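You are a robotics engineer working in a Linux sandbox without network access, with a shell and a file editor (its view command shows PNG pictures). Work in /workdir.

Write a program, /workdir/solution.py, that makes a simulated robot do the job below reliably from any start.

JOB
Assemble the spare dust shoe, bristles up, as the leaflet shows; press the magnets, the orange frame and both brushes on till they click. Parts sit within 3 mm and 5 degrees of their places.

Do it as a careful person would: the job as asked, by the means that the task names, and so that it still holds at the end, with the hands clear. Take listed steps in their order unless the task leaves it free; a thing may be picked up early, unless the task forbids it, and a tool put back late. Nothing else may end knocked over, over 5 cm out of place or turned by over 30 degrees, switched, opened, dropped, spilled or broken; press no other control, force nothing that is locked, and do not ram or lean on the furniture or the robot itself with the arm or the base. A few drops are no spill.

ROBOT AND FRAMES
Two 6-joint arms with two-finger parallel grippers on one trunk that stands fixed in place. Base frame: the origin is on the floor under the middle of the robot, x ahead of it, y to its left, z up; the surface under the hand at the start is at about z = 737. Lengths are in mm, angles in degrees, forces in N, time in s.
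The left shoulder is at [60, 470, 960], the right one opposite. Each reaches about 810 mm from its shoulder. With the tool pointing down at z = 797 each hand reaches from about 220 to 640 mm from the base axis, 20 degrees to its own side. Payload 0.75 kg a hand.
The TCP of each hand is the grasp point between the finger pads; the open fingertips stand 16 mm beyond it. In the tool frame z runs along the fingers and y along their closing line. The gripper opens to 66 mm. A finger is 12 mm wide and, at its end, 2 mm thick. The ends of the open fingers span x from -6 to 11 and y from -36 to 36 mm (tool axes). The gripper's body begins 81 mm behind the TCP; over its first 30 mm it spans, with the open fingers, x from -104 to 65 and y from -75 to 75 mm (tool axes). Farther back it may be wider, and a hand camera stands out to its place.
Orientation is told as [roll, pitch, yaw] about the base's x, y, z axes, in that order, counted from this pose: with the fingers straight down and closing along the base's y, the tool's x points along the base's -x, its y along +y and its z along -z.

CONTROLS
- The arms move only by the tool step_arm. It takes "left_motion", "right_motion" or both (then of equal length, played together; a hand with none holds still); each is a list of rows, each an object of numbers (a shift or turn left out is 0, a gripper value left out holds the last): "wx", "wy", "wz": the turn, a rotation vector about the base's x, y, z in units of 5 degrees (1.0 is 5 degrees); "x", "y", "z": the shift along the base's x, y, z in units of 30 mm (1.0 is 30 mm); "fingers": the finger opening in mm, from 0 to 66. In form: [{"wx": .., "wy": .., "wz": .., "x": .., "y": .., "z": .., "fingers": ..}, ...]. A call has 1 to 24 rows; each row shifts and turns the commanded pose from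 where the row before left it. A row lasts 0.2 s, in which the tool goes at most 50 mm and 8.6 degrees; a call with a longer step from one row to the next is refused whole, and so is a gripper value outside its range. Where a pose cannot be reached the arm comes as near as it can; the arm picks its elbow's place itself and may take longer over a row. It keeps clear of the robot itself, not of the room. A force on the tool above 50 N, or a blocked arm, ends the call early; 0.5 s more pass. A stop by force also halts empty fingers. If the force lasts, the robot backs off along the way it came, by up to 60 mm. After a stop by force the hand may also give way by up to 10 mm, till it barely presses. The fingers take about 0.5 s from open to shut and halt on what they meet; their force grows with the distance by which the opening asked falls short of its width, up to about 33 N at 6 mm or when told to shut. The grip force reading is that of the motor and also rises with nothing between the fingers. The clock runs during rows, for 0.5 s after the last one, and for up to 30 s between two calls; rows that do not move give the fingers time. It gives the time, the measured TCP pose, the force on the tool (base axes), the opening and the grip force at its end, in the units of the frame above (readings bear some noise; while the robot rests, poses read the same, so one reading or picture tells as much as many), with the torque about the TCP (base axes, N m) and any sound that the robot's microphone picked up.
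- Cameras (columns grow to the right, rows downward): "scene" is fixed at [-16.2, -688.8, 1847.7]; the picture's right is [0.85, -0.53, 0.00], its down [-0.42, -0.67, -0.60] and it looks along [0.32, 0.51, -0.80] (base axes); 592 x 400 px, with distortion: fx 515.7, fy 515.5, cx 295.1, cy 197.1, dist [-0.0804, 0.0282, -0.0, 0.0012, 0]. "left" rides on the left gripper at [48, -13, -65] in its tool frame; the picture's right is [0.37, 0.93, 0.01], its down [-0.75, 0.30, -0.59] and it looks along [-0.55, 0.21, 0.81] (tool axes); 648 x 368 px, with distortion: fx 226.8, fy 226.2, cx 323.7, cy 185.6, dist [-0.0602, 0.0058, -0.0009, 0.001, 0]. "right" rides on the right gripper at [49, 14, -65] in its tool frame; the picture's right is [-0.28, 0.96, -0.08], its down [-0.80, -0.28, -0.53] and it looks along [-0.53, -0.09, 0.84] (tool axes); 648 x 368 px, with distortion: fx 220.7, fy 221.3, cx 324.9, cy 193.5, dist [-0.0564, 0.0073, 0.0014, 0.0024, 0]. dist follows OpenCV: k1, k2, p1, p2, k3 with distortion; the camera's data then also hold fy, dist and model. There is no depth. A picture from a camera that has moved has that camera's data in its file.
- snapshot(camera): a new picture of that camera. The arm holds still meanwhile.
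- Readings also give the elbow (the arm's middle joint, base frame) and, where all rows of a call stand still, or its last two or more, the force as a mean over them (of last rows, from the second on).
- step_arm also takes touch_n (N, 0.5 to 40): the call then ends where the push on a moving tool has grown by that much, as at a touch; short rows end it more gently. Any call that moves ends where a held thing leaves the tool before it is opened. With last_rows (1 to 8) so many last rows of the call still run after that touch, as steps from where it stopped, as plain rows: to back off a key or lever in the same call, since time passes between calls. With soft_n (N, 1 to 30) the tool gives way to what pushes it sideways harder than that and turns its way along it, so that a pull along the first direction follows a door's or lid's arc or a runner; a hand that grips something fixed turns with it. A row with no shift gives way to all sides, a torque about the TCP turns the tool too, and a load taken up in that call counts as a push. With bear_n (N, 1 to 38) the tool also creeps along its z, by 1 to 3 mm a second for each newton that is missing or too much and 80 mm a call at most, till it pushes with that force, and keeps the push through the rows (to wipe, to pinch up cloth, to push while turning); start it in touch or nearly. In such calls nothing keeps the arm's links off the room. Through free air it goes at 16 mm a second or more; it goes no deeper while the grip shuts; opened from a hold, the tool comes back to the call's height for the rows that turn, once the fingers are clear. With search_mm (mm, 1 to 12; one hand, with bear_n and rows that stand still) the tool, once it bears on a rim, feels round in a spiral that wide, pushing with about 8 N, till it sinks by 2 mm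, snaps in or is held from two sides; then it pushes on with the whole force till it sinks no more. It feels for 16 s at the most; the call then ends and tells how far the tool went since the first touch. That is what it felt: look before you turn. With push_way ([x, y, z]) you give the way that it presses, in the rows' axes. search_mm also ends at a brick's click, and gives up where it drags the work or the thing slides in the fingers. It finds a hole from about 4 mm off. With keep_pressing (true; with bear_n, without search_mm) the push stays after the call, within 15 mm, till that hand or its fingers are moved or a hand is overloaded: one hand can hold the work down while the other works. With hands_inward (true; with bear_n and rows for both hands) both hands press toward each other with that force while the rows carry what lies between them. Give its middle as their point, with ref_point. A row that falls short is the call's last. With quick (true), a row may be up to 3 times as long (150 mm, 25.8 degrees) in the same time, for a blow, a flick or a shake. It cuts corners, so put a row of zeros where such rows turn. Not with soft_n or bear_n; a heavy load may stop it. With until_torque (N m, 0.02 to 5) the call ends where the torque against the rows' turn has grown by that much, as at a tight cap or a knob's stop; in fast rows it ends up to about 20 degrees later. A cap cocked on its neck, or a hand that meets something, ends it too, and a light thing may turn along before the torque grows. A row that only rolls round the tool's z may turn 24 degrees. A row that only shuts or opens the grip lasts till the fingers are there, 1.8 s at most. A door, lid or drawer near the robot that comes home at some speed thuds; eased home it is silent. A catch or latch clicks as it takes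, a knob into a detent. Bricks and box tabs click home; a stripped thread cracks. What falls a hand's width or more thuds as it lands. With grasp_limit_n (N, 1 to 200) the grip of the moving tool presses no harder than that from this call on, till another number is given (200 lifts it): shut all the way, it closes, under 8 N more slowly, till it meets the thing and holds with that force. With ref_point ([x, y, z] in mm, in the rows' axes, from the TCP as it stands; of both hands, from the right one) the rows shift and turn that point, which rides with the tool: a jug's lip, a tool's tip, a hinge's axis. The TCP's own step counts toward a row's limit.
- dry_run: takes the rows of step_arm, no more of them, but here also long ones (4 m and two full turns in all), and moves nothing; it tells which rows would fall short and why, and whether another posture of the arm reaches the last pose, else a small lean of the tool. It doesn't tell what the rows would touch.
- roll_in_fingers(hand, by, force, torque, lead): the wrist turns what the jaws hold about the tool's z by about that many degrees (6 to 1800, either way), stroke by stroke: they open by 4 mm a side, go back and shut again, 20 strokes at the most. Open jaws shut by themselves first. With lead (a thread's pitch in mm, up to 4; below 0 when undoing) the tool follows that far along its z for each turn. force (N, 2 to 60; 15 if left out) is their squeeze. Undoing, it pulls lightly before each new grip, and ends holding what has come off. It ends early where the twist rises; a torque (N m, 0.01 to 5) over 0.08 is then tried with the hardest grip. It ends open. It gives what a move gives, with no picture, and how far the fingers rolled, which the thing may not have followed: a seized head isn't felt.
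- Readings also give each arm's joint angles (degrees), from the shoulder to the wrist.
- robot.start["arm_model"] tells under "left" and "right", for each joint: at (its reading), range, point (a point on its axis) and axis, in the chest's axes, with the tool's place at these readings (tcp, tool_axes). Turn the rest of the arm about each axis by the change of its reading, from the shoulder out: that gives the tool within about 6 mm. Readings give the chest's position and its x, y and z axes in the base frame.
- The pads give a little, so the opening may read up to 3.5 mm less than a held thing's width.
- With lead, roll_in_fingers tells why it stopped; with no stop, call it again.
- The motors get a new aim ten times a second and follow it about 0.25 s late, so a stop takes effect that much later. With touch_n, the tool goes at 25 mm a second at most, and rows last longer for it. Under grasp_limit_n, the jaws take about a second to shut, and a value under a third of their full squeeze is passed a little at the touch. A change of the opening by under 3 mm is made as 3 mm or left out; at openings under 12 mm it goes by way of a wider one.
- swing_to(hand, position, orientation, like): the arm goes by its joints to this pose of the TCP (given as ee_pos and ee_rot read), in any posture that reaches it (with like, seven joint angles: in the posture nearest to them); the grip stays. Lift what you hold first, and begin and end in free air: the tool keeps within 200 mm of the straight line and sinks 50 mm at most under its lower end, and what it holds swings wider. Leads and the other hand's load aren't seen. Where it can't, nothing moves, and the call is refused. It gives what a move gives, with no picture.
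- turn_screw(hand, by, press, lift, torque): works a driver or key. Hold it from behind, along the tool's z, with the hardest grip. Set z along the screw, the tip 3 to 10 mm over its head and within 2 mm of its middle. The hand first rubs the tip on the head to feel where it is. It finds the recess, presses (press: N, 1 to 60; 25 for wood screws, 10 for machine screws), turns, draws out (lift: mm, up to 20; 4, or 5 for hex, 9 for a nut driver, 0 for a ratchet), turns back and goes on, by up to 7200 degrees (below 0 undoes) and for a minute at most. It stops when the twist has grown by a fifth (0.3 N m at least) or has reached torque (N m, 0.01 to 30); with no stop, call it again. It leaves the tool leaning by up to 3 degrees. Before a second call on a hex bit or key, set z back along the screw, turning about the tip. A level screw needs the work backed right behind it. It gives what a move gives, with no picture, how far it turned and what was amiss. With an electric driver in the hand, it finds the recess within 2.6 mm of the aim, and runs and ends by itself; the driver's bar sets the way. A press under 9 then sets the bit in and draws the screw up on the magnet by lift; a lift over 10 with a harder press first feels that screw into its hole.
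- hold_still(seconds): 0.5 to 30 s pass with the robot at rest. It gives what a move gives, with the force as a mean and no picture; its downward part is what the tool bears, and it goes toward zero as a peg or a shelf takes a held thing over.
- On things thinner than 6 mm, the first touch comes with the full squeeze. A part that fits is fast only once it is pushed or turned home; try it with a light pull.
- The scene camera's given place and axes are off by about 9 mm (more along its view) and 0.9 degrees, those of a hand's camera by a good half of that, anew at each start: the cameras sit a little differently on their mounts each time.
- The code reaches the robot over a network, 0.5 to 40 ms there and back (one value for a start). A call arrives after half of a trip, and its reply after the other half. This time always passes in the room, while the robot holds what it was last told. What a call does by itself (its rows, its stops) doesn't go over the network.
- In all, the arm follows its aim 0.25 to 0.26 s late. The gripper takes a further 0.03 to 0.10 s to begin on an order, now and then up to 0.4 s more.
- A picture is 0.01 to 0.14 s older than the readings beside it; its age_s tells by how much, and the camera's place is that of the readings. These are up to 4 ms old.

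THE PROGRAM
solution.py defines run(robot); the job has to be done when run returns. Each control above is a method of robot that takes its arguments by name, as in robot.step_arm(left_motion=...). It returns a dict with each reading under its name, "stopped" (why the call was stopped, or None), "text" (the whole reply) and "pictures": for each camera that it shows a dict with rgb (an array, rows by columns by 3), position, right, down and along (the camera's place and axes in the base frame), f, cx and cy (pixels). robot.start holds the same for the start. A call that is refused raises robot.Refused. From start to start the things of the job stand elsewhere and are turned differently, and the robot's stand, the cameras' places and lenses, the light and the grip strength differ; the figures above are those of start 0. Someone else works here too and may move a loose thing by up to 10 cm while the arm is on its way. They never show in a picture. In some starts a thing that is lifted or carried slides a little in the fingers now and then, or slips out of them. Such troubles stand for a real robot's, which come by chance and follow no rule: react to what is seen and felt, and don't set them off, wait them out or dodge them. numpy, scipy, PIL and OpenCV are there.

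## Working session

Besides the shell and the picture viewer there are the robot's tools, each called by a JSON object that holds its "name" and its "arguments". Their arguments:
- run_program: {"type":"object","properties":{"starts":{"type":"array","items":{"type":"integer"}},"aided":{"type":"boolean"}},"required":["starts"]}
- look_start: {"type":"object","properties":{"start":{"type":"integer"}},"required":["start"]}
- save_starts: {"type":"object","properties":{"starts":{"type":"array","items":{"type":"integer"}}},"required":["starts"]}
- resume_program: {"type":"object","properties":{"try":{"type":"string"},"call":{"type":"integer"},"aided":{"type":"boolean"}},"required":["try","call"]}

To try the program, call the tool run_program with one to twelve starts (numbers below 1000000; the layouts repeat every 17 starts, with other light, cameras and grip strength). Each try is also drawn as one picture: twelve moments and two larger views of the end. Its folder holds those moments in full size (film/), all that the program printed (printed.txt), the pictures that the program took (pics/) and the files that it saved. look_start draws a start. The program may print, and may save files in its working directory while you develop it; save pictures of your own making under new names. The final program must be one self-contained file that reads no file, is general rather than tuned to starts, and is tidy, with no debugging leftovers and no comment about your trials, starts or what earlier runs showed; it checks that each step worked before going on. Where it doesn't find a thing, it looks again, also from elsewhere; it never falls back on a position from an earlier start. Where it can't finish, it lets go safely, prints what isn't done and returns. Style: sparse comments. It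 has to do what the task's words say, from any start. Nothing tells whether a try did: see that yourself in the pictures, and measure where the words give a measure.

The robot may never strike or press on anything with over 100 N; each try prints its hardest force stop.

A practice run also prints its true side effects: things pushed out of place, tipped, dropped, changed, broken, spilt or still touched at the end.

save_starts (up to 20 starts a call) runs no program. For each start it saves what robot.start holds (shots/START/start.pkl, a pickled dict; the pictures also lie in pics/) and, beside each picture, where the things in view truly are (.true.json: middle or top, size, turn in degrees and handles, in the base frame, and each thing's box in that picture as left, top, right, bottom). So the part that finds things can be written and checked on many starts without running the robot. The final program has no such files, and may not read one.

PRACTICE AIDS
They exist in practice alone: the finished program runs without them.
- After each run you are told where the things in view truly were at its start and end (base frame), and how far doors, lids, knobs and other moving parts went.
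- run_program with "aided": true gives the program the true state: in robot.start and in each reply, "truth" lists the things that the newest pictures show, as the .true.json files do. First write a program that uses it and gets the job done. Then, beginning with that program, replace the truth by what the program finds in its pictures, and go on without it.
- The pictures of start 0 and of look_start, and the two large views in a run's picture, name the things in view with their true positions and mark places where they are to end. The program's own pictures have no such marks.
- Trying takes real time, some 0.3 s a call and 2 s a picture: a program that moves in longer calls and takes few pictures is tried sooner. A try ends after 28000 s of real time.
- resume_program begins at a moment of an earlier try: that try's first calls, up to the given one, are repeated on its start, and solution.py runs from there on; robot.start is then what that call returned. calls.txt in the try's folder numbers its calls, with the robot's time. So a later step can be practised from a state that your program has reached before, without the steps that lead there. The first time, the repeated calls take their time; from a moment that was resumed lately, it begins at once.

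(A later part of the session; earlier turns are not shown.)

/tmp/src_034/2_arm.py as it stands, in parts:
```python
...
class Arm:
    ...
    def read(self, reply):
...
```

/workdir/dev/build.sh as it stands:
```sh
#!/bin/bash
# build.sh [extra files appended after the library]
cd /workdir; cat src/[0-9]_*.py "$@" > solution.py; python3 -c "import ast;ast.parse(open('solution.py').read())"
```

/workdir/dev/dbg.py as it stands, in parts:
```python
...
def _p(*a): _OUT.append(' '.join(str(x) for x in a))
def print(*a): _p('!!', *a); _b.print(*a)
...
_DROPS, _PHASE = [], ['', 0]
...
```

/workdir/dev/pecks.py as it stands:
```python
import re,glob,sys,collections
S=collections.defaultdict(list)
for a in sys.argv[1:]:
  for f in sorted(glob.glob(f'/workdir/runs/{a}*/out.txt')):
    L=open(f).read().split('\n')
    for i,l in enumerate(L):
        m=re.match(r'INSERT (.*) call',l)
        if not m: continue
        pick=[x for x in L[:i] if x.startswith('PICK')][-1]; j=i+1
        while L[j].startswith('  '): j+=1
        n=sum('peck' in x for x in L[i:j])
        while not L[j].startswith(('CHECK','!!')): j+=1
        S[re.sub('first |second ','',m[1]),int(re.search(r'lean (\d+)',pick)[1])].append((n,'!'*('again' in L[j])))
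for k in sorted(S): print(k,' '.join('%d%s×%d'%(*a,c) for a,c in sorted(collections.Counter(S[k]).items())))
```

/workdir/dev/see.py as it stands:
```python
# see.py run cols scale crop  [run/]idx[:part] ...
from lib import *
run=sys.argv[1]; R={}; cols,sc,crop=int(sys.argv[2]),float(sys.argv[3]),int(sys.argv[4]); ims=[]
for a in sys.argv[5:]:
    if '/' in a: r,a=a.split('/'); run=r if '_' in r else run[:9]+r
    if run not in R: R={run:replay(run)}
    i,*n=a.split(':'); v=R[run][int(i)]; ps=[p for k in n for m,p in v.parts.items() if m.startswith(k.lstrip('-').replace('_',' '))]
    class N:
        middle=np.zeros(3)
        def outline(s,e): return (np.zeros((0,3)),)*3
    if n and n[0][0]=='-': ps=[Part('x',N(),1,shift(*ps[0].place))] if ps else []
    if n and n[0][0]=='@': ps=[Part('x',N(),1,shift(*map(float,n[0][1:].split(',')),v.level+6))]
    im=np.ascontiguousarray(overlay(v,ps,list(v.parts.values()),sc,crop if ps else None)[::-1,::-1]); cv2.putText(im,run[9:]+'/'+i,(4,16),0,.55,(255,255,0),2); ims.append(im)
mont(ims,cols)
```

{"name": "run_program", "arguments": {"starts": [54,61,62,63,64,65,66,67], "aided": true}}

```text
start 54: the program ran to its end; ended at 1076 s after 610 calls; force stops 0; side effects: none; picture: runs/036_start54/film.png
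truly, at the start (base frame, mm): dust shoe body middle [556.0, 84.0, 748.0], turned -80.0 degrees; spindle collar middle [479.0, 392.0, 751.0], turned 176.0 degrees; hose grille middle [446.0, -109.0, 751.0], turned -82.0 degrees; magnet plug middle [622.0, -97.0, 746.0], turned -36.0 degrees; magnet plug middle [352.0, -5.0, 746.0], turned -103.0 degrees; brush frame middle [405.0, 101.0, 749.0], turned -86.0 degrees; wide brush middle [540.0, 260.0, 762.0], turned -110.0 degrees; narrow brush middle [537.0, -84.0, 762.0], turned -84.0 degrees
truly, at the end (base frame, mm): dust shoe body middle [435.0, 410.0, 748.0], turned -110.0 degrees; spindle collar middle [449.0, 446.0, 755.0], turned -167.0 degrees; hose grille middle [419.0, 366.0, 760.0], turned -66.0 degrees; magnet plug middle [408.0, 414.0, 757.0], turned 24.0 degrees; magnet plug middle [459.0, 395.0, 757.0], turned 169.0 degrees; brush frame middle [435.0, 410.0, 764.0], turned -110.0 degrees; wide brush middle [450.0, 449.0, 788.0], turned -110.0 degrees; narrow brush middle [419.0, 365.0, 788.0], turned -110.0 degrees; selector knob middle [579.0, 507.0, 751.0], turned -71.0 degrees; front shell middle [528.0, 641.0, 747.0], turned -96.0 degrees; crank handle middle [577.0, 571.0, 751.0], turned -143.0 degrees; controller case middle [483.0, 757.0, 750.0], turned -83.0 degrees
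Trying again: something stands on the free table.
The dust shoe is assembled.

start 61: the program ran to its end; ended at 1281 s after 738 calls; force stops 0; side effects: none; picture: runs/036_start61/film.png
truly, at the start (base frame, mm): dust shoe body middle [359.0, 104.0, 743.0], turned -107.0 degrees; spindle collar middle [236.0, 240.0, 746.0], turned -77.0 degrees; hose grille middle [259.0, -147.0, 745.0], turned -49.0 degrees; magnet plug middle [390.0, -95.0, 741.0], turned -43.0 degrees; magnet plug middle [341.0, -227.0, 741.0], turned -32.0 degrees; brush frame middle [241.0, -8.0, 743.0], turned 106.0 degrees; wide brush middle [422.0, -155.0, 756.0], turned -81.0 degrees; narrow brush middle [351.0, 263.0, 756.0], turned 103.0 degrees; leaflet middle [584.0, 57.0, 868.0], turned -84.0 degrees
truly, at the end (base frame, mm): dust shoe body middle [354.0, 109.0, 743.0], turned -108.0 degrees; spindle collar middle [365.0, 144.0, 749.0], turned 133.0 degrees; hose grille middle [340.0, 66.0, 755.0], turned 163.0 degrees; magnet plug middle [327.0, 111.0, 752.0], turned 123.0 degrees; brush frame middle [354.0, 109.0, 758.0], turned -107.0 degrees; wide brush middle [366.0, 147.0, 781.0], turned -108.0 degrees; narrow brush middle [340.0, 65.0, 781.0], turned -108.0 degrees; crank handle middle [321.0, 451.0, 746.0], turned -81.0 degrees; jog wheel middle [257.0, 428.0, 746.0], turned -118.0 degrees; selector knob middle [416.0, 402.0, 747.0], turned -62.0 degrees
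Trying again: the first magnet is not where it was.
Trying again: the first magnet is not where it was.
Trying again: the narrow brush is not home.
The dust shoe is assembled.

start 62: the program ran to its end; ended at 998 s after 575 calls; force stops 0; side effects: none; picture: runs/036_start62/film.png
truly, at the start (base frame, mm): dust shoe body middle [551.0, 54.0, 740.0], turned -96.0 degrees; spindle collar middle [373.0, 322.0, 743.0], turned 55.0 degrees; hose grille middle [377.0, -188.0, 742.0], turned 95.0 degrees; magnet plug middle [423.0, -51.0, 738.0], turned 163.0 degrees; magnet plug middle [442.0, -115.0, 738.0], turned -118.0 degrees; brush frame middle [398.0, 71.0, 740.0], turned -101.0 degrees; wide brush middle [529.0, 317.0, 754.0], turned 59.0 degrees; narrow brush middle [568.0, -120.0, 754.0], turned 85.0 degrees; crank handle middle [485.0, 468.0, 742.0], turned -101.0 degrees; selector knob middle [574.0, 466.0, 743.0], turned -75.0 degrees; jog wheel middle [421.0, 528.0, 743.0], turned -55.0 degrees; leaflet middle [762.0, 158.0, 865.0], turned -90.0 degrees
truly, at the end (base frame, mm): dust shoe body middle [479.0, 258.0, 740.0], turned 42.0 degrees; spindle collar middle [451.0, 232.0, 747.0], turned -168.0 degrees; hose grille middle [514.0, 290.0, 752.0], turned 42.0 degrees; magnet plug middle [466.0, 283.0, 749.0], turned -114.0 degrees; magnet plug middle [503.0, 242.0, 749.0], turned -76.0 degrees; brush frame middle [479.0, 258.0, 756.0], turned 43.0 degrees; wide brush middle [449.0, 230.0, 780.0], turned 43.0 degrees; narrow brush middle [515.0, 291.0, 780.0], turned 42.0 degrees; jog wheel middle [421.0, 528.0, 743.0], turned -55.0 degrees; crank handle middle [485.0, 468.0, 742.0], turned -101.0 degrees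; selector knob middle [574.0, 466.0, 743.0], turned -75.0 degrees; front shell middle [548.0, 601.0, 738.0], turned -78.0 degrees; selector knob middle [598.0, 513.0, 743.0], turned -83.0 degrees
The dust shoe is assembled.

start 63: the program ran to its end; ended at 1125 s after 654 calls; force stops 0; side effects: none; picture: runs/036_start63/film.png
truly, at the start (base frame, mm): dust shoe body middle [425.0, 59.0, 754.0], turned -85.0 degrees; spindle collar middle [433.0, 383.0, 757.0], turned 68.0 degrees; hose grille middle [290.0, -46.0, 756.0], turned 4.0 degrees; magnet plug middle [331.0, -162.0, 752.0], turned 116.0 degrees; magnet plug middle [473.0, 202.0, 752.0], turned 42.0 degrees; brush frame middle [300.0, 94.0, 754.0], turned -90.0 degrees; wide brush middle [362.0, 289.0, 768.0], turned 40.0 degrees; narrow brush middle [396.0, -121.0, 768.0], turned -60.0 degrees; jog wheel middle [341.0, 484.0, 757.0], turned -72.0 degrees; selector knob middle [500.0, 479.0, 757.0], turned -111.0 degrees; selector knob middle [548.0, 515.0, 757.0], turned -48.0 degrees; leaflet middle [644.0, 98.0, 878.0], turned -94.0 degrees; crank handle middle [506.0, 546.0, 756.0], turned -39.0 degrees; front shell middle [419.0, 634.0, 752.0], turned -99.0 degrees
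truly, at the end (base frame, mm): dust shoe body middle [378.0, 261.0, 754.0], turned -62.0 degrees; spindle collar middle [359.0, 295.0, 761.0], turned -1.0 degrees; hose grille middle [400.0, 218.0, 766.0], turned 69.0 degrees; magnet plug middle [356.0, 242.0, 763.0], turned 89.0 degrees; magnet plug middle [405.0, 268.0, 763.0], turned -23.0 degrees; brush frame middle [378.0, 261.0, 770.0], turned -62.0 degrees; wide brush middle [358.0, 298.0, 794.0], turned -63.0 degrees; narrow brush middle [400.0, 218.0, 794.0], turned -62.0 degrees; jog wheel middle [341.0, 484.0, 757.0], turned -72.0 degrees; selector knob middle [500.0, 479.0, 757.0], turned -111.0 degrees; front shell middle [419.0, 634.0, 752.0], turned -99.0 degrees; crank handle middle [506.0, 546.0, 756.0], turned -39.0 degrees; selector knob middle [548.0, 515.0, 757.0], turned -48.0 degrees
Trying again: something stands on the free table.
Trying again: something stands on the free table.
Trying again: the left hand lost its hold.
The dust shoe is assembled.

start 64: the program ran to its end; ended at 887 s after 502 calls; force stops 0; side effects: none; picture: runs/036_start64/film.png
truly, at the start (base frame, mm): dust shoe body middle [539.0, 24.0, 756.0], turned -94.0 degrees; spindle collar middle [364.0, 215.0, 759.0], turned -12.0 degrees; hose grille middle [522.0, -249.0, 759.0], turned 70.0 degrees; magnet plug middle [584.0, -116.0, 754.0], turned 118.0 degrees; magnet plug middle [441.0, -88.0, 754.0], turned 14.0 degrees; brush frame middle [362.0, 72.0, 757.0], turned -3.0 degrees; wide brush middle [507.0, 206.0, 770.0], turned -90.0 degrees; narrow brush middle [471.0, -168.0, 770.0], turned 7.0 degrees; jog wheel middle [348.0, 416.0, 759.0], turned -112.0 degrees
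truly, at the end (base frame, mm): dust shoe body middle [450.0, 332.0, 756.0], turned -171.0 degrees; spindle collar middle [489.0, 338.0, 763.0], turned -45.0 degrees; hose grille middle [404.0, 324.0, 768.0], turned 96.0 degrees; magnet plug middle [449.0, 303.0, 766.0], turned 163.0 degrees; magnet plug middle [439.0, 358.0, 766.0], turned -35.0 degrees; brush frame middle [450.0, 332.0, 772.0], turned -171.0 degrees; wide brush middle [492.0, 338.0, 796.0], turned -170.0 degrees; narrow brush middle [403.0, 324.0, 796.0], turned -170.0 degrees; jog wheel middle [348.0, 416.0, 759.0], turned -112.0 degrees; front shell middle [456.0, 556.0, 754.0], turned -92.0 degrees; selector knob middle [528.0, 437.0, 759.0], turned -110.0 degrees; controller case middle [470.0, 660.0, 758.0], turned -89.0 degrees; selector knob middle [595.0, 410.0, 759.0], turned -43.0 degrees; circuit board middle [462.0, 766.0, 765.0], turned -83.0 degrees
The dust shoe is assembled.

start 65: the program ran to its end; ended at 949 s after 542 calls; force stops 0; side effects: none; picture: runs/036_start65/film.png
truly, at the start (base frame, mm): dust shoe body middle [464.0, 112.0, 752.0], turned -116.0 degrees; spindle collar middle [291.0, 287.0, 755.0], turned -50.0 degrees; hose grille middle [388.0, -52.0, 754.0], turned 28.0 degrees; magnet plug middle [533.0, -12.0, 750.0], turned 112.0 degrees; brush frame middle [330.0, 100.0, 752.0], turned -88.0 degrees; wide brush middle [404.0, 401.0, 766.0], turned 69.0 degrees; narrow brush middle [493.0, -157.0, 766.0], turned -142.0 degrees; selector knob middle [527.0, 462.0, 756.0], turned -139.0 degrees; crank handle middle [425.0, 491.0, 755.0], turned -57.0 degrees; leaflet middle [669.0, 128.0, 877.0], turned -88.0 degrees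; jog wheel middle [327.0, 534.0, 756.0], turned -123.0 degrees; selector knob middle [520.0, 637.0, 756.0], turned -38.0 degrees; front shell middle [388.0, 651.0, 751.0], turned -97.0 degrees
truly, at the end (base frame, mm): dust shoe body middle [430.0, 215.0, 752.0], turned -59.0 degrees; spindle collar middle [410.0, 249.0, 759.0], turned 29.0 degrees; hose grille middle [455.0, 174.0, 764.0], turned 169.0 degrees; magnet plug middle [410.0, 195.0, 761.0], turned 178.0 degrees; magnet plug middle [457.0, 224.0, 761.0], turned 124.0 degrees; brush frame middle [430.0, 215.0, 768.0], turned -59.0 degrees; wide brush middle [408.0, 252.0, 792.0], turned -59.0 degrees; narrow brush middle [456.0, 174.0, 792.0], turned -59.0 degrees; jog wheel middle [327.0, 534.0, 756.0], turned -123.0 degrees; crank handle middle [425.0, 491.0, 755.0], turned -57.0 degrees; front shell middle [388.0, 651.0, 751.0], turned -97.0 degrees; selector knob middle [527.0, 462.0, 756.0], turned -139.0 degrees; selector knob middle [520.0, 637.0, 756.0], turned -38.0 degrees; controller case middle [417.0, 775.0, 755.0], turned -96.0 degrees
Trying again: the wide brush has shifted in the fingers.
The dust shoe is assembled.

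start 66: the program ran to its end; ended at 830 s after 473 calls; force stops 0; side effects: none; picture: runs/036_start66/film.png
truly, at the start (base frame, mm): dust shoe body middle [486.0, 78.0, 757.0], turned -92.0 degrees; spindle collar middle [516.0, 234.0, 760.0], turned -82.0 degrees; hose grille middle [359.0, -185.0, 759.0], turned 0.0 degrees; magnet plug middle [277.0, 92.0, 755.0], turned -71.0 degrees; magnet plug middle [577.0, 70.0, 755.0], turned 135.0 degrees; brush frame middle [354.0, 101.0, 757.0], turned -107.0 degrees; wide brush middle [512.0, 362.0, 770.0], turned -88.0 degrees; narrow brush middle [493.0, -161.0, 770.0], turned -16.0 degrees; selector knob middle [501.0, 458.0, 761.0], turned -54.0 degrees; jog wheel middle [353.0, 495.0, 760.0], turned -35.0 degrees; crank handle middle [460.0, 532.0, 760.0], turned -91.0 degrees; leaflet middle [703.0, 54.0, 882.0], turned -91.0 degrees; selector knob middle [557.0, 511.0, 761.0], turned -88.0 degrees
truly, at the end (base frame, mm): dust shoe body middle [394.0, 275.0, 757.0], turned 125.0 degrees; spindle collar middle [416.0, 245.0, 763.0], turned 130.0 degrees; hose grille middle [368.0, 312.0, 768.0], turned -55.0 degrees; magnet plug middle [413.0, 295.0, 766.0], turned 124.0 degrees; magnet plug middle [369.0, 265.0, 766.0], turned -33.0 degrees; brush frame middle [394.0, 275.0, 772.0], turned 125.0 degrees; wide brush middle [418.0, 242.0, 795.0], turned 125.0 degrees; narrow brush middle [368.0, 313.0, 795.0], turned 125.0 degrees; selector knob middle [501.0, 458.0, 761.0], turned -54.0 degrees; selector knob middle [557.0, 511.0, 761.0], turned -88.0 degrees
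The dust shoe is assembled.

start 67: the program ran to its end; ended at 918 s after 525 calls; force stops 0; side effects: none; picture: runs/036_start67/film.png
truly, at the start (base frame, mm): dust shoe body middle [513.0, 18.0, 744.0], turned -100.0 degrees; spindle collar middle [391.0, 303.0, 747.0], turned 5.0 degrees; hose grille middle [400.0, -208.0, 747.0], turned 116.0 degrees; magnet plug middle [460.0, -216.0, 742.0], turned 87.0 degrees; magnet plug middle [600.0, -150.0, 742.0], turned 129.0 degrees; brush frame middle [364.0, -77.0, 745.0], turned -107.0 degrees; wide brush middle [498.0, -143.0, 758.0], turned -114.0 degrees; narrow brush middle [441.0, 180.0, 758.0], turned 57.0 degrees; leaflet middle [681.0, 99.0, 870.0], turned -88.0 degrees
truly, at the end (base frame, mm): dust shoe body middle [411.0, 269.0, 744.0], turned -162.0 degrees; spindle collar middle [446.0, 280.0, 751.0], turned -67.0 degrees; hose grille middle [368.0, 255.0, 756.0], turned -72.0 degrees; magnet plug middle [414.0, 242.0, 753.0], turned 152.0 degrees; magnet plug middle [397.0, 292.0, 753.0], turned -180.0 degrees; brush frame middle [411.0, 269.0, 760.0], turned -162.0 degrees; wide brush middle [449.0, 281.0, 782.0], turned -162.0 degrees; narrow brush middle [368.0, 255.0, 782.0], turned -162.0 degrees; jog wheel middle [333.0, 445.0, 747.0], turned -73.0 degrees; crank handle middle [428.0, 478.0, 747.0], turned -108.0 degrees; front shell middle [429.0, 622.0, 743.0], turned -87.0 degrees; selector knob middle [503.0, 474.0, 748.0], turned -64.0 degrees; controller case middle [406.0, 713.0, 746.0], turned -91.0 degrees; selector knob middle [576.0, 494.0, 748.0], turned -93.0 degrees; circuit board middle [430.0, 774.0, 754.0], turned -85.0 degrees
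The dust shoe is assembled.
```

```bash
cd /workdir && dev/brief.sh 036 | grep -E "==|again|recover|brush|pop|\.\.\.\."
```

```text
== /workdir/runs/036_start54
[first magnet 78 level 739.8 scale 0.973] collar:L[482,390]/0 put body:L[557,82]/12 put first:L[353,-5]/0 put #32 !! Trying again: something stands on the free table. put 
[recover 147] no(#41body) no(#43wide) first:L[524,403]/0 put first:L[525,441]/44 put first:L[498,312]/0 ins. <snap>@8 
[wide brush 486] wide:L[449,232]/0 ins.@8 t2.7/0 press <snap>@8 h-15.3 
[narrow brush 536] narrow:L[480,-21]/24 (h#103) put narrow:L[459,162]/0 ins.o@8 t0.8/1 press <snap> h-14.5 !! The dust shoe is assembled. cpu 101 MB 502
== /workdir/runs/036_start61
[first magnet 82 level 734.8 scale 0.926] first:R[390,-98]/0 (t#23) !! Trying again: the first magnet is not where it was. 
[recover 87] first:R[391,-98]/9 put first:L[348,-135]/44 (t#36) !! Trying again: the first magnet is not where it was. 
[recover 140] no(#44first) first:L[333,-86]/34 put first:L[324,351]/0 ins............ <snap>@8 
[wide brush 536] wide:R[421,-161]/0 put wide:L[396,-42]/0 ins.@8 t1.4/1 press@8 <snap>@17 h-12.9 
[narrow brush 609] narrow:L[353,265]/0 (t#115) ins (h#118).o@8 RIDEt5.0/5.o@8 (h#122) t0.7/4 press (t#123) (t#123) h-inf !! Trying again: the narrow brush is not home. 
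[recover 657] narrow:L[345,57]/0 (t#132) (t#133) (h#134) put narrow:L[312,249]/0 ins.o <snap>@8 !! The dust shoe is assembled. cpu 110 MB 543
== /workdir/runs/036_start62
[first magnet 77 level 730.1 scale 0.976] wide:L[525,324]/0 put body:L[547,59]/12 put first:R[420,-49]/0 put first:L[402,-99]/44 put first:L[492,138]/0 ins...... <snap>@8 
[wide brush 455] wide:L[423,402]/0 ins.@8 t0.9/1 press <snap>@8 h-15.0 
[narrow brush 502] narrow:R[566,-112]/12 put narrow:L[426,33]/0 ins.o@8 t1.5/1 press@8 <snap>@17 h-14.6 !! The dust shoe is assembled. cpu 83 MB 417
== /workdir/runs/036_start63
[first magnet 80 level 744.3 scale 0.984] wide:L[370,287]/0 put (h#25) body:L[429,56]/0 #26 !! Trying again: something stands on the free table. 
[recover 110] narrow:R[453,-147]/0 #36 !! Trying again: something stands on the free table. 
[recover 145] narrow:R[454,-148]/0 put body:L[429,56]/0 put first:L[479,199]/9 put first:L[444,300]/34 put first:L[423,156]/0 ins.@8 press <snap> h1.7 
[frame 452] frame:L[304,93]/0 <stopped in row 4 (left hand): the held thing left the tool;> !! Trying again: the left hand lost its hold. 
[recover 467] frame:L[303,92]/0 ins.@8 press@24 <snap>@30 h1.8 
[wide brush 534] wide:L[507,366]/0 (h#109) ins.o@8 t2.0/2 press@8 <snap>@17 h-14.5 
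[narrow brush 583] narrow:R[354,-66]/0 put narrow:L[390,0]/0 ins.o@8 t1.6/3 press <snap> h-11.7 !! The dust shoe is assembled. cpu 97 MB 465
== /workdir/runs/036_start64
[wide brush 376] wide:L[500,204]/0 ins.@8 t0.8/1 press (t#74) (t#74)@24 <snap>@30 h-15.1 
[narrow brush 427] narrow:R[468,-167]/0 put narrow:L[390,-6]/0 ins.@8 t0.7/1 press@24 <snap>@30 h-15.9 !! The dust shoe is assembled. cpu 82 MB 497
== /workdir/runs/036_start65
[wide brush 369] wide:L[403,405]/0 ins (h#72) (h#73) !! Trying again: the wide brush has shifted in the fingers. put (h#75) 
[recover 400] wide:L[351,372]/0 ins.o@8 t0.8/1 press@17 <snap>@24 h-15.4 
[narrow brush 473] narrow:R[490,-159]/0 put narrow:L[393,3]/0 ins.@8 t0.8/1 press (t#100) (t#101)@17 <snap>@24 h-14.9 !! The dust shoe is assembled. cpu 86 MB 511
== /workdir/runs/036_start66
[wide brush 351] wide:L[512,356]/0 ins.@8 t2.2/0 press@17 <snap>@24 h-13.6 
[narrow brush 400] narrow:R[492,-165]/0 (h#76) put narrow:L[387,3]/0 ins.@8 t1.1/2 press@17 <snap>@24 h-13.8 !! The dust shoe is assembled. cpu 80 MB 417
== /workdir/runs/036_start67
[frame 357] frame:L[369,-77]/12 ins....@8 press (t#76)@24 <snap>@30 h1.0 
[wide brush 422] wide:L[456,36]/0 ins.@8 t0.4/1 press@8 <snap>@17 h-12.1 
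[narrow brush 473] narrow:L[448,183]/0 ins.o@8 t1.3/2 press@8 <snap>@17 h-12.8 !! The dust shoe is assembled. cpu 80 MB 416
```

```bash
cd /workdir && dev/brief.sh 036_start61; sed -n '/INSERT first/,/CHECKPOINT/p' runs/036_start61/out.txt | grep -v settle | cut -c1-100 | head -32; grep -E "track #(22|23|35|36) " runs/036_start61/out.txt; cd dev; python3 see.py 036_start61 2 1.4 0 23:-first 36:-first 50:body 123:frame
```

```text
== /workdir/runs/036_start61
no(#20first) 
[first magnet 82 level 734.8 scale 0.926] first:R[390,-98]/0 (t#23) !! Trying again: the first magnet is not where it was. 
[recover 87] first:R[391,-98]/9 put first:L[348,-135]/44 (t#36) !! Trying again: the first magnet is not where it was. 
[recover 140] no(#44first) first:L[333,-86]/34 put first:L[324,351]/0 ins............ <snap>@8 
[second magnet 285] second:R[340,-229]/0 put second:L[366,-69]/34 put second:L[366,348]/0 ins.. <snap>@8 
[collar 362] collar:L[239,239]/24 (h#77) ins..@8 press@8 h0.9 
[grille 412] grille:R[258,-148]/12 put grille:L[342,-21]/0 ins.@8 press@8 h1.0 
[frame 470] frame:R[241,-8]/24 put frame:L[366,-48]/0 ins (t#100).@8 press@24 <snap>@30 h1.2 
[wide brush 536] wide:R[421,-161]/0 put wide:L[396,-42]/0 ins.@8 t1.4/1 press@8 <snap>@17 h-12.9 
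[narrow brush 609] narrow:L[353,265]/0 (t#115) ins (h#118).o@8 RIDEt5.0/5.o@8 (h#122) t0.7/4 press (t#123) (t#123) h-inf !! Trying again: the narrow brush is not home. 
[recover 657] narrow:L[345,57]/0 (t#132) (t#133) (h#134) put narrow:L[312,249]/0 ins.o <snap>@8 !! The dust shoe is assembled. cpu 110 MB 543
INSERT first magnet call 200
   track #51 body  [-0.26  0.19  0.05] share 0.92 n 90 
   track #52 body  [-0.09 -0.06 -0.  ] share 0.94 n 85 
   peck [-0.54  1.77 -0.23  0.44  0.25  0.04] F 12
   track #53 body  [ 0.02 -0.16 -0.03] share 0.93 n 84 
   peck [ 1.36  0.1  -0.65 -0.32 -0.29 -0.04] F 11
   track #54 body  [ 0.14 -0.15  0.03] share 0.90 n 82 
   peck [ 0.16 -0.69 -0.65 -0.22 -0.1  -0.08] F 10
   track #55 body  [-0.18  0.19 -0.  ] share 0.94 n 84 
   peck [ 0.31 -1.17 -0.79 -0.03 -0.08  0.16] F 10
   track #56 body  [ 0.04 -0.08  0.05] share 0.93 n 82 
   peck [ 0.77  0.54 -0.76 -0.25 -0.35 -0.24] F 9
   track #57 body  [ 0.05  0.05 -0.06] share 0.93 n 83 
   peck [ 0.45 -0.35  0.25 -0.07  0.03  0.03] F 10
   track #58 body  [-0.07  0.1  -0.02] share 0.96 n 87 
   peck [-2.64 -0.75  0.43  0.09  0.16  0.02] F 12
   track #59 body  [ 0.12 -0.2   0.07] share 0.92 n 83 
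   peck [-0.07 -0.31 -0.76 -0.06 -0.18 -0.08] F 8
   track #60 body  [0.09 0.17 0.  ] share 0.93 n 86 
   peck [ 0.96  0.85 -1.87  0.15 -0.02  0.06] F 8
   track #61 body  [-0.68  0.23 -0.08] share 0.96 n 87 
   peck [-1.23 -0.82 -0.86  0.14 -0.14 -0.17] F 9
   track #62 body  [-0.07 -0.01 -0.01] share 0.92 n 86 
   peck [-0.87 -0.37 -1.01 -0.02 -0.16 -0.15] F 10
   track #63 body  [0.06 0.1  0.04] share 0.97 n 92 
   peck [ 0.19 -0.32 -5.25  0.16 -0.25 -0.17] F 4
   TEXT t=524 heard: snap
   bear 8 [ 0.38 -0.49 -9.32  0.05 -0.43 -0.12] F 11 open 9.8
CHECKPOINT second magnet 285 
   track #23 first magnet Lying LOST share 0.63 n 0 
   track #35 first magnet Lying [-1.28  1.32  3.  ] share 0.93 n 0 
   track #36 first magnet Lying LOST share 0.00 n 0 
```

View /tmp/a.png

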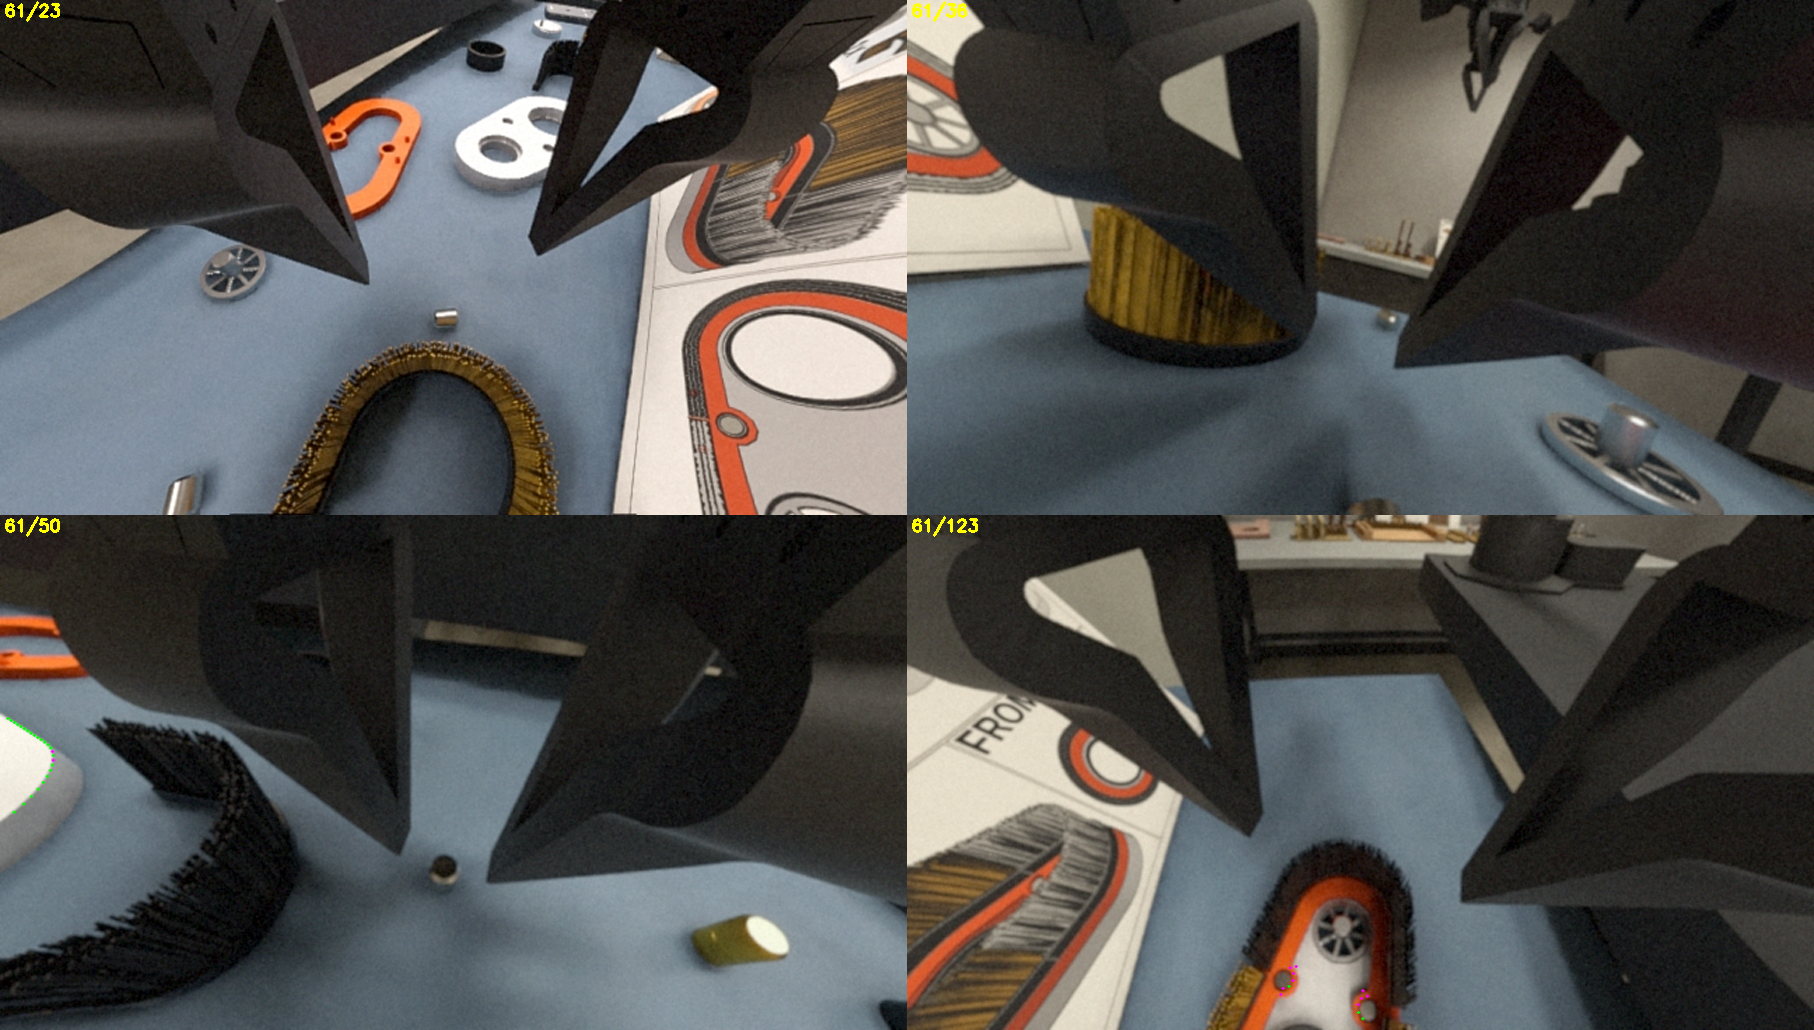

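```bash
cd /workdir/dev && python3 pecks.py 035 036; python3 pecks.py 028 032 033; cat > /tmp/p2.py <<'E'
import re,glob,sys,numpy as np,collections
S=collections.defaultdict(list)
for a in sys.argv[1:]:
  for f in sorted(glob.glob(f'/workdir/runs/{a}*/out.txt')):
    out=open(f).read()
    for m in re.finditer(r'INSERT (first|second).*?\n((?:   .*\n)*)',out):
        k=0
        for l in m[2].split('\n'):
            v=re.search(r'\[(.*?)\]',l); v=v and [float(x) for x in v[1].split()]
            if 'settle' in l: S['settle',min(k,1)].append(v[:3])
            if 'peck' in l: S['peck',min(k,1),v[2]<-3].append(v[:3]); k+=1
for k in sorted(S): print(k,len(S[k]),np.mean(S[k],0).round(2),np.std(S[k],0).round(2))
E
python3 /tmp/p2.py 035 036
```

```text
('collar', 0) 1×13 3×1
('collar', 24) 1×1 2×1
('frame', 0) 0!×1 1×12 2×2 3×1
('frame', 12) 4×1
('grille', 0) 1×14 2×1 3×1
('magnet', 0) 1×17 2×8 3×3 6×1 7×2 12×1
('narrow brush', 0) 1×12 1!×2 2×2 2!×1 3×1 6×1 14!×1
('wide brush', 0) 0!×1 1×13 2×2 9×1
('collar', 0) 1×19 2×2
('collar', 12) 1×1
('collar', 24) 1×1
('frame', 0) 0!×1 1×14 1!×1 2×2 5×1
('frame', 12) 0!×1 1×1
('frame', 24) 1×2 2×1
('frame', 36) 0!×1
('grille', 0) 1×16 2×1 3×1
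('grille', 12) 1×2 2×1 4!×1
('grille', 24) 1×1
('magnet', 0) 1×30 2×4 3×3 4×4 5×4 6×1 20!×1
('magnet', 12) 1×1
('narrow brush', 0) 1×17 1!×2 2×3 3×1
('narrow brush', 12) 0!×1
('wide brush', 0) 1×18 1!×4 2×2 3×1 4!×1
('peck', 0, False) 15 [ 0.59 -0.04 -0.68] [1.06 0.93 0.9 ]
('peck', 0, True) 17 [-0.06 -0.01 -5.33] [0.68 0.53 0.76]
('peck', 1, False) 27 [ 0.8  -0.29 -0.86] [1.27 0.68 0.47]
('peck', 1, True) 15 [-0.43 -0.04 -5.33] [0.95 0.62 0.61]
('settle', 0) 32 [-0.06 -0.01 -0.25] [0.58 0.54 0.68]
('settle', 1) 42 [-0.07 -0.04 -0.02] [0.72 0.69 0.9 ]
```

```bash
cd /workdir && cp -r src /tmp/src_036 && ls runs | tail -3 && cat > /tmp/drops.py <<'E'

_run2 = run
def run(robot):
    r = np.random.default_rng(int(abs(robot.start['left_ee_pos'][0] * 10 + robot.start['pictures']['left']['f'] * 100)))
    names = ['first', 'second', 'collar', 'grille', 'frame', 'wide', 'narrow']
    for k in sorted(r.choice(7, 2, replace=False)):
        _DROPS.append((names[k], 'insert', int(r.random() < 0.4), float(r.uniform(0.3, 1.0))))
    _p('DROPS', _DROPS)
    _run2(robot)
E
dev/build.sh dev/dbg.py /tmp/drops.py; grep -n "test drops" -A22 dev/dbg.py | head -5
```

```text
036_start65
036_start66
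036_start67
102:# test drops: (part name start, phase, index of the move in that phase, share of its rows)
103-_DROPS, _PHASE = [], ['', 0]
104-@_wrap(Arm, 'play')
105-def _(old, self, aims, fingers=None, rest=1):
106-    if self.load and _PHASE[0]:
```

{"name": "run_program", "arguments": {"starts": [68,69,70,71,72,73,74,75], "aided": true}}

```text
start 68: the program ran to its end; ended at 1242 s after 704 calls; force stops 0; side effects: none; picture: runs/037_start68/film.png
truly, at the start (base frame, mm): dust shoe body middle [484.0, -35.0, 745.0], turned -109.0 degrees; spindle collar middle [277.0, 144.0, 748.0], turned 3.0 degrees; hose grille middle [321.0, -286.0, 747.0], turned 130.0 degrees; magnet plug middle [519.0, -182.0, 743.0], turned 121.0 degrees; magnet plug middle [684.0, -227.0, 743.0], turned 26.0 degrees; brush frame middle [360.0, -128.0, 745.0], turned -77.0 degrees; wide brush middle [369.0, 269.0, 759.0], turned -179.0 degrees; narrow brush middle [474.0, -237.0, 759.0], turned 93.0 degrees; leaflet middle [662.0, 60.0, 869.0], turned -88.0 degrees; jog wheel middle [367.0, 396.0, 748.0], turned -65.0 degrees; selector knob middle [470.0, 380.0, 749.0], turned -90.0 degrees; crank handle middle [392.0, 455.0, 748.0], turned -85.0 degrees; selector knob middle [475.0, 444.0, 749.0], turned -114.0 degrees
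truly, at the end (base frame, mm): dust shoe body middle [377.0, 127.0, 745.0], turned 55.0 degrees; spindle collar middle [355.0, 95.0, 752.0], turned -164.0 degrees; hose grille middle [404.0, 166.0, 757.0], turned -35.0 degrees; magnet plug middle [403.0, 116.0, 754.0], turned 41.0 degrees; magnet plug middle [358.0, 148.0, 754.0], turned 69.0 degrees; brush frame middle [377.0, 127.0, 761.0], turned 55.0 degrees; wide brush middle [353.0, 92.0, 785.0], turned 55.0 degrees; narrow brush middle [405.0, 166.0, 785.0], turned 55.0 degrees; crank handle middle [392.0, 455.0, 748.0], turned -85.0 degrees; jog wheel middle [367.0, 396.0, 748.0], turned -65.0 degrees; front shell middle [448.0, 523.0, 744.0], turned -94.0 degrees; selector knob middle [475.0, 444.0, 749.0], turned -114.0 degrees; selector knob middle [470.0, 380.0, 749.0], turned -90.0 degrees; controller case middle [437.0, 648.0, 747.0], turned -73.0 degrees; circuit board middle [420.0, 726.0, 756.0], turned -88.0 degrees; leaflet middle [658.0, 635.0, 869.0], turned -88.0 degrees
Trying again: the second magnet is not where it was.
Trying again: the left hand lost its hold.
Trying again: something stands on the free table.
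Trying again: the narrow brush has moved.
Trying again: the left hand lost its hold.
The dust shoe is assembled.

start 69: the program ran to its end; ended at 1126 s after 676 calls; force stops 0; side effects: none; picture: runs/037_start69/film.png
truly, at the start (base frame, mm): dust shoe body middle [450.0, 79.0, 741.0], turned -91.0 degrees; spindle collar middle [362.0, 233.0, 744.0], turned -103.0 degrees; hose grille middle [422.0, -123.0, 744.0], turned 21.0 degrees; magnet plug middle [394.0, -57.0, 740.0], turned -61.0 degrees; magnet plug middle [442.0, -77.0, 740.0], turned 155.0 degrees; brush frame middle [324.0, 57.0, 742.0], turned -100.0 degrees; wide brush middle [328.0, -127.0, 756.0], turned -169.0 degrees; narrow brush middle [495.0, 342.0, 756.0], turned 9.0 degrees; leaflet middle [656.0, -1.0, 866.0], turned -101.0 degrees
truly, at the end (base frame, mm): dust shoe body middle [387.0, 239.0, 741.0], turned 107.0 degrees; spindle collar middle [399.0, 202.0, 748.0], turned -12.0 degrees; hose grille middle [374.0, 284.0, 754.0], turned -27.0 degrees; magnet plug middle [359.0, 237.0, 751.0], turned 32.0 degrees; magnet plug middle [411.0, 253.0, 751.0], turned -119.0 degrees; brush frame middle [387.0, 239.0, 758.0], turned 107.0 degrees; wide brush middle [400.0, 199.0, 781.0], turned 107.0 degrees; narrow brush middle [373.0, 285.0, 781.0], turned 107.0 degrees; jog wheel middle [392.0, 496.0, 746.0], turned -57.0 degrees; crank handle middle [456.0, 460.0, 745.0], turned -147.0 degrees; front shell middle [487.0, 587.0, 741.0], turned -107.0 degrees; selector knob middle [531.0, 486.0, 746.0], turned -79.0 degrees; selector knob middle [593.0, 415.0, 746.0], turned -56.0 degrees; controller case middle [487.0, 708.0, 744.0], turned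 -94.0 degrees
Trying again: the left hand lost its hold.
Trying again: the left hand lost its hold.
The dust shoe is assembled.

start 70: the program ran to its end; ended at 1447 s after 842 calls; force stops 0; side effects: none; picture: runs/037_start70/film.png
truly, at the start (base frame, mm): dust shoe body middle [573.0, -4.0, 744.0], turned -82.0 degrees; spindle collar middle [469.0, 125.0, 747.0], turned -27.0 degrees; hose grille middle [399.0, -274.0, 746.0], turned 1.0 degrees; magnet plug middle [346.0, 15.0, 742.0], turned -31.0 degrees; magnet plug middle [424.0, -208.0, 742.0], turned -49.0 degrees; brush frame middle [424.0, -8.0, 744.0], turned -103.0 degrees; wide brush middle [595.0, 208.0, 758.0], turned 98.0 degrees; narrow brush middle [551.0, -201.0, 758.0], turned 20.0 degrees; crank handle middle [527.0, 378.0, 747.0], turned -113.0 degrees
truly, at the end (base frame, mm): dust shoe body middle [441.0, 261.0, 744.0], turned 120.0 degrees; spindle collar middle [461.0, 227.0, 751.0], turned -44.0 degrees; hose grille middle [417.0, 302.0, 756.0], turned 165.0 degrees; magnet plug middle [462.0, 280.0, 753.0], turned 98.0 degrees; magnet plug middle [414.0, 252.0, 753.0], turned 131.0 degrees; brush frame middle [441.0, 261.0, 760.0], turned 120.0 degrees; wide brush middle [463.0, 224.0, 784.0], turned 120.0 degrees; narrow brush middle [417.0, 303.0, 784.0], turned 120.0 degrees; crank handle middle [527.0, 378.0, 747.0], turned -113.0 degrees; front shell middle [549.0, 522.0, 743.0], turned -83.0 degrees; selector knob middle [561.0, 455.0, 748.0], turned -106.0 degrees
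Trying again: the left hand lost its hold.
Trying again: the first magnet is not to be found.
Trying again: the wide brush has moved.
Trying again: the left hand lost its hold.
The dust shoe is assembled.

start 71: the program ran to its end; ended at 1581 s after 917 calls; force stops 0; side effects: none; picture: runs/037_start71/film.png
truly, at the start (base frame, mm): dust shoe body middle [556.0, 84.0, 748.0], turned -80.0 degrees; spindle collar middle [479.0, 392.0, 751.0], turned 176.0 degrees; hose grille middle [446.0, -109.0, 751.0], turned -82.0 degrees; magnet plug middle [352.0, -5.0, 746.0], turned -103.0 degrees; brush frame middle [405.0, 101.0, 749.0], turned -86.0 degrees; wide brush middle [540.0, 260.0, 762.0], turned -110.0 degrees; narrow brush middle [537.0, -84.0, 762.0], turned -84.0 degrees
truly, at the end (base frame, mm): dust shoe body middle [458.0, 291.0, 748.0], turned -88.0 degrees; spindle collar middle [457.0, 329.0, 755.0], turned -94.0 degrees; hose grille middle [460.0, 244.0, 760.0], turned -43.0 degrees; magnet plug middle [431.0, 284.0, 757.0], turned 53.0 degrees; magnet plug middle [486.0, 286.0, 757.0], turned -94.0 degrees; brush frame middle [458.0, 291.0, 764.0], turned -87.0 degrees; wide brush middle [456.0, 333.0, 788.0], turned -87.0 degrees; narrow brush middle [461.0, 243.0, 788.0], turned -87.0 degrees; jog wheel middle [494.0, 547.0, 751.0], turned -81.0 degrees; selector knob middle [579.0, 507.0, 751.0], turned -71.0 degrees; front shell middle [528.0, 641.0, 747.0], turned -96.0 degrees; crank handle middle [577.0, 571.0, 751.0], turned -143.0 degrees
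Trying again: the left hand lost its hold.
Trying again: the left hand lost its hold.
Trying again: the narrow brush is not home.
The dust shoe is assembled.

start 72: the program ran to its end; ended at 1962 s after 1071 calls; force stops 0; side effects: none; picture: runs/037_start72/film.png
truly, at the start (base frame, mm): dust shoe body middle [461.0, 158.0, 747.0], turned -78.0 degrees; spindle collar middle [274.0, 334.0, 750.0], turned 48.0 degrees; hose grille middle [321.0, -35.0, 749.0], turned -176.0 degrees; magnet plug middle [377.0, -17.0, 745.0], turned -13.0 degrees; magnet plug middle [377.0, -80.0, 745.0], turned 122.0 degrees; brush frame middle [317.0, 127.0, 747.0], turned -94.0 degrees; wide brush middle [421.0, 383.0, 761.0], turned 88.0 degrees; narrow brush middle [458.0, -68.0, 761.0], turned 162.0 degrees; leaflet middle [658.0, 130.0, 872.0], turned -83.0 degrees; selector knob middle [500.0, 500.0, 751.0], turned -46.0 degrees; selector knob middle [438.0, 523.0, 751.0], turned -105.0 degrees; crank handle middle [418.0, 573.0, 750.0], turned -124.0 degrees; jog wheel middle [271.0, 561.0, 751.0], turned -102.0 degrees
truly, at the end (base frame, mm): dust shoe body middle [405.0, 251.0, 747.0], turned -53.0 degrees; spindle collar middle [381.0, 282.0, 754.0], turned 37.0 degrees; hose grille middle [321.0, -35.0, 749.0], turned -176.0 degrees; magnet plug middle [386.0, 229.0, 756.0], turned -124.0 degrees; magnet plug middle [431.0, 262.0, 756.0], turned 63.0 degrees; brush frame middle [310.0, 128.0, 747.0], turned -91.0 degrees; wide brush middle [467.0, 397.0, 761.0], turned 13.0 degrees; narrow brush middle [458.0, -68.0, 761.0], turned 162.0 degrees; jog wheel middle [271.0, 561.0, 751.0], turned -102.0 degrees; selector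 knob middle [438.0, 523.0, 751.0], turned -105.0 degrees; crank handle middle [418.0, 573.0, 750.0], turned -124.0 degrees; front shell middle [337.0, 650.0, 746.0], turned -89.0 degrees; selector knob middle [500.0, 500.0, 751.0], turned -46.0 degrees; controller case middle [342.0, 749.0, 750.0], turned -83.0 degrees; leaflet middle [584.0, 766.0, 872.0], turned -83.0 degrees
Trying again: something stands on the free table.
Trying again: something stands on the free table.
Trying again: the left hand lost its hold.
Trying again: the collar is not home.
Trying again: the collar is not where it was.
Trying again: the collar has moved.
Trying again: the collar is not to be found.
Trying again: the collar is not to be found.
Trying again: the collar is not to be found.
Trying again: the collar is not to be found.
Trying again: the collar is not to be found.
Trying again: the collar is not to be found.
Trying again: the collar is not to be found.
Stopped: the collar is not to be found. Not fitted: frame, wide brush, narrow brush, collar, grille.

start 73: the program ran to its end; ended at 970 s after 579 calls; force stops 0; side effects: none; picture: runs/037_start73/film.png
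truly, at the start (base frame, mm): dust shoe body middle [576.0, 57.0, 746.0], turned -88.0 degrees; spindle collar middle [570.0, 340.0, 749.0], turned -16.0 degrees; hose grille middle [434.0, -20.0, 748.0], turned 64.0 degrees; magnet plug middle [354.0, -135.0, 744.0], turned 19.0 degrees; magnet plug middle [491.0, -193.0, 744.0], turned 160.0 degrees; brush frame middle [426.0, 120.0, 747.0], turned 100.0 degrees; wide brush middle [541.0, -93.0, 760.0], turned 135.0 degrees; narrow brush middle [416.0, 319.0, 760.0], turned 113.0 degrees
truly, at the end (base frame, mm): dust shoe body middle [461.0, 419.0, 746.0], turned 162.0 degrees; spindle collar middle [496.0, 408.0, 753.0], turned 4.0 degrees; hose grille middle [418.0, 433.0, 758.0], turned -153.0 degrees; magnet plug middle [447.0, 396.0, 755.0], turned -19.0 degrees; magnet plug middle [463.0, 446.0, 755.0], turned -14.0 degrees; brush frame middle [461.0, 419.0, 762.0], turned 162.0 degrees; wide brush middle [499.0, 407.0, 784.0], turned 162.0 degrees; narrow brush middle [417.0, 433.0, 784.0], turned 162.0 degrees; jog wheel middle [432.0, 556.0, 750.0], turned -147.0 degrees; selector knob middle [598.0, 490.0, 751.0], turned -137.0 degrees; front shell middle [551.0, 625.0, 746.0], turned -93.0 degrees; crank handle middle [612.0, 532.0, 750.0], turned -61.0 degrees; selector knob middle [655.0, 438.0, 751.0], turned -107.0 degrees
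Trying again: the left hand lost its hold.
Trying again: the left hand lost its hold.
Trying again: the left hand lost its hold.
The dust shoe is assembled.

start 74: the program ran to its end; ended at 1031 s after 600 calls; force stops 0; side effects: none; picture: runs/037_start74/film.png
truly, at the start (base frame, mm): dust shoe body middle [545.0, 104.0, 750.0], turned -92.0 degrees; spindle collar middle [573.0, -66.0, 752.0], turned -9.0 degrees; hose grille middle [484.0, 333.0, 752.0], turned -2.0 degrees; magnet plug middle [467.0, -34.0, 748.0], turned -167.0 degrees; magnet plug middle [350.0, -36.0, 748.0], turned 116.0 degrees; brush frame middle [423.0, 138.0, 750.0], turned -89.0 degrees; wide brush middle [589.0, 299.0, 763.0], turned -82.0 degrees; narrow brush middle [449.0, -115.0, 763.0], turned 157.0 degrees; jog wheel middle [521.0, 511.0, 754.0], turned -43.0 degrees; crank handle middle [608.0, 506.0, 753.0], turned -59.0 degrees; selector knob middle [658.0, 436.0, 754.0], turned -147.0 degrees; front shell middle [594.0, 625.0, 749.0], turned -96.0 degrees; selector knob middle [678.0, 548.0, 754.0], turned -94.0 degrees; leaflet middle [773.0, 47.0, 875.0], turned -97.0 degrees
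truly, at the end (base frame, mm): dust shoe body middle [491.0, 425.0, 750.0], turned -13.0 degrees; spindle collar middle [455.0, 433.0, 756.0], turned -52.0 degrees; hose grille middle [537.0, 414.0, 762.0], turned 34.0 degrees; magnet plug middle [503.0, 450.0, 759.0], turned 44.0 degrees; magnet plug middle [491.0, 398.0, 759.0], turned -35.0 degrees; brush frame middle [491.0, 425.0, 765.0], turned -13.0 degrees; wide brush middle [451.0, 434.0, 788.0], turned -13.0 degrees; narrow brush middle [537.0, 414.0, 788.0], turned -13.0 degrees; jog wheel middle [521.0, 511.0, 754.0], turned -43.0 degrees; front shell middle [594.0, 625.0, 749.0], turned -96.0 degrees; selector knob middle [658.0, 436.0, 754.0], turned -147.0 degrees
Trying again: the left hand lost its hold.
Trying again: the left hand lost its hold.
The dust shoe is assembled.

start 75: the program ran to its end; ended at 1070 s after 614 calls; force stops 0; side effects: none; picture: runs/037_start75/film.png
truly, at the start (base frame, mm): dust shoe body middle [496.0, 67.0, 738.0], turned -124.0 degrees; spindle collar middle [351.0, -149.0, 741.0], turned 66.0 degrees; hose grille middle [334.0, 257.0, 741.0], turned 145.0 degrees; magnet plug middle [291.0, -102.0, 736.0], turned -11.0 degrees; magnet plug middle [264.0, -7.0, 736.0], turned -145.0 degrees; brush frame middle [347.0, 28.0, 739.0], turned 96.0 degrees; wide brush middle [489.0, -164.0, 752.0], turned 34.0 degrees; narrow brush middle [456.0, 268.0, 752.0], turned 44.0 degrees; selector knob middle [551.0, 401.0, 742.0], turned -114.0 degrees; leaflet middle [699.0, 63.0, 863.0], turned -93.0 degrees; crank handle middle [424.0, 528.0, 741.0], turned -80.0 degrees; jog wheel middle [343.0, 547.0, 742.0], turned -134.0 degrees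; selector knob middle [534.0, 511.0, 742.0], turned -65.0 degrees
truly, at the end (base frame, mm): dust shoe body middle [406.0, 388.0, 738.0], turned 34.0 degrees; spindle collar middle [373.0, 367.0, 745.0], turned -121.0 degrees; hose grille middle [445.0, 416.0, 750.0], turned -143.0 degrees; magnet plug middle [395.0, 415.0, 748.0], turned 5.0 degrees; magnet plug middle [426.0, 369.0, 748.0], turned -129.0 degrees; brush frame middle [405.0, 388.0, 755.0], turned 34.0 degrees; wide brush middle [370.0, 365.0, 778.0], turned 34.0 degrees; narrow brush middle [446.0, 416.0, 778.0], turned 34.0 degrees; jog wheel middle [343.0, 547.0, 742.0], turned -134.0 degrees; crank handle middle [424.0, 528.0, 741.0], turned -80.0 degrees; selector knob middle [534.0, 511.0, 742.0], turned -65.0 degrees; front shell middle [493.0, 609.0, 737.0], turned -94.0 degrees; selector knob middle [551.0, 401.0, 742.0], turned -114.0 degrees; controller case middle [472.0, 732.0, 741.0], turned -111.0 degrees
Trying again: the collar has moved.
Trying again: the left hand lost its hold.
Trying again: the left hand lost its hold.
The dust shoe is assembled.
```

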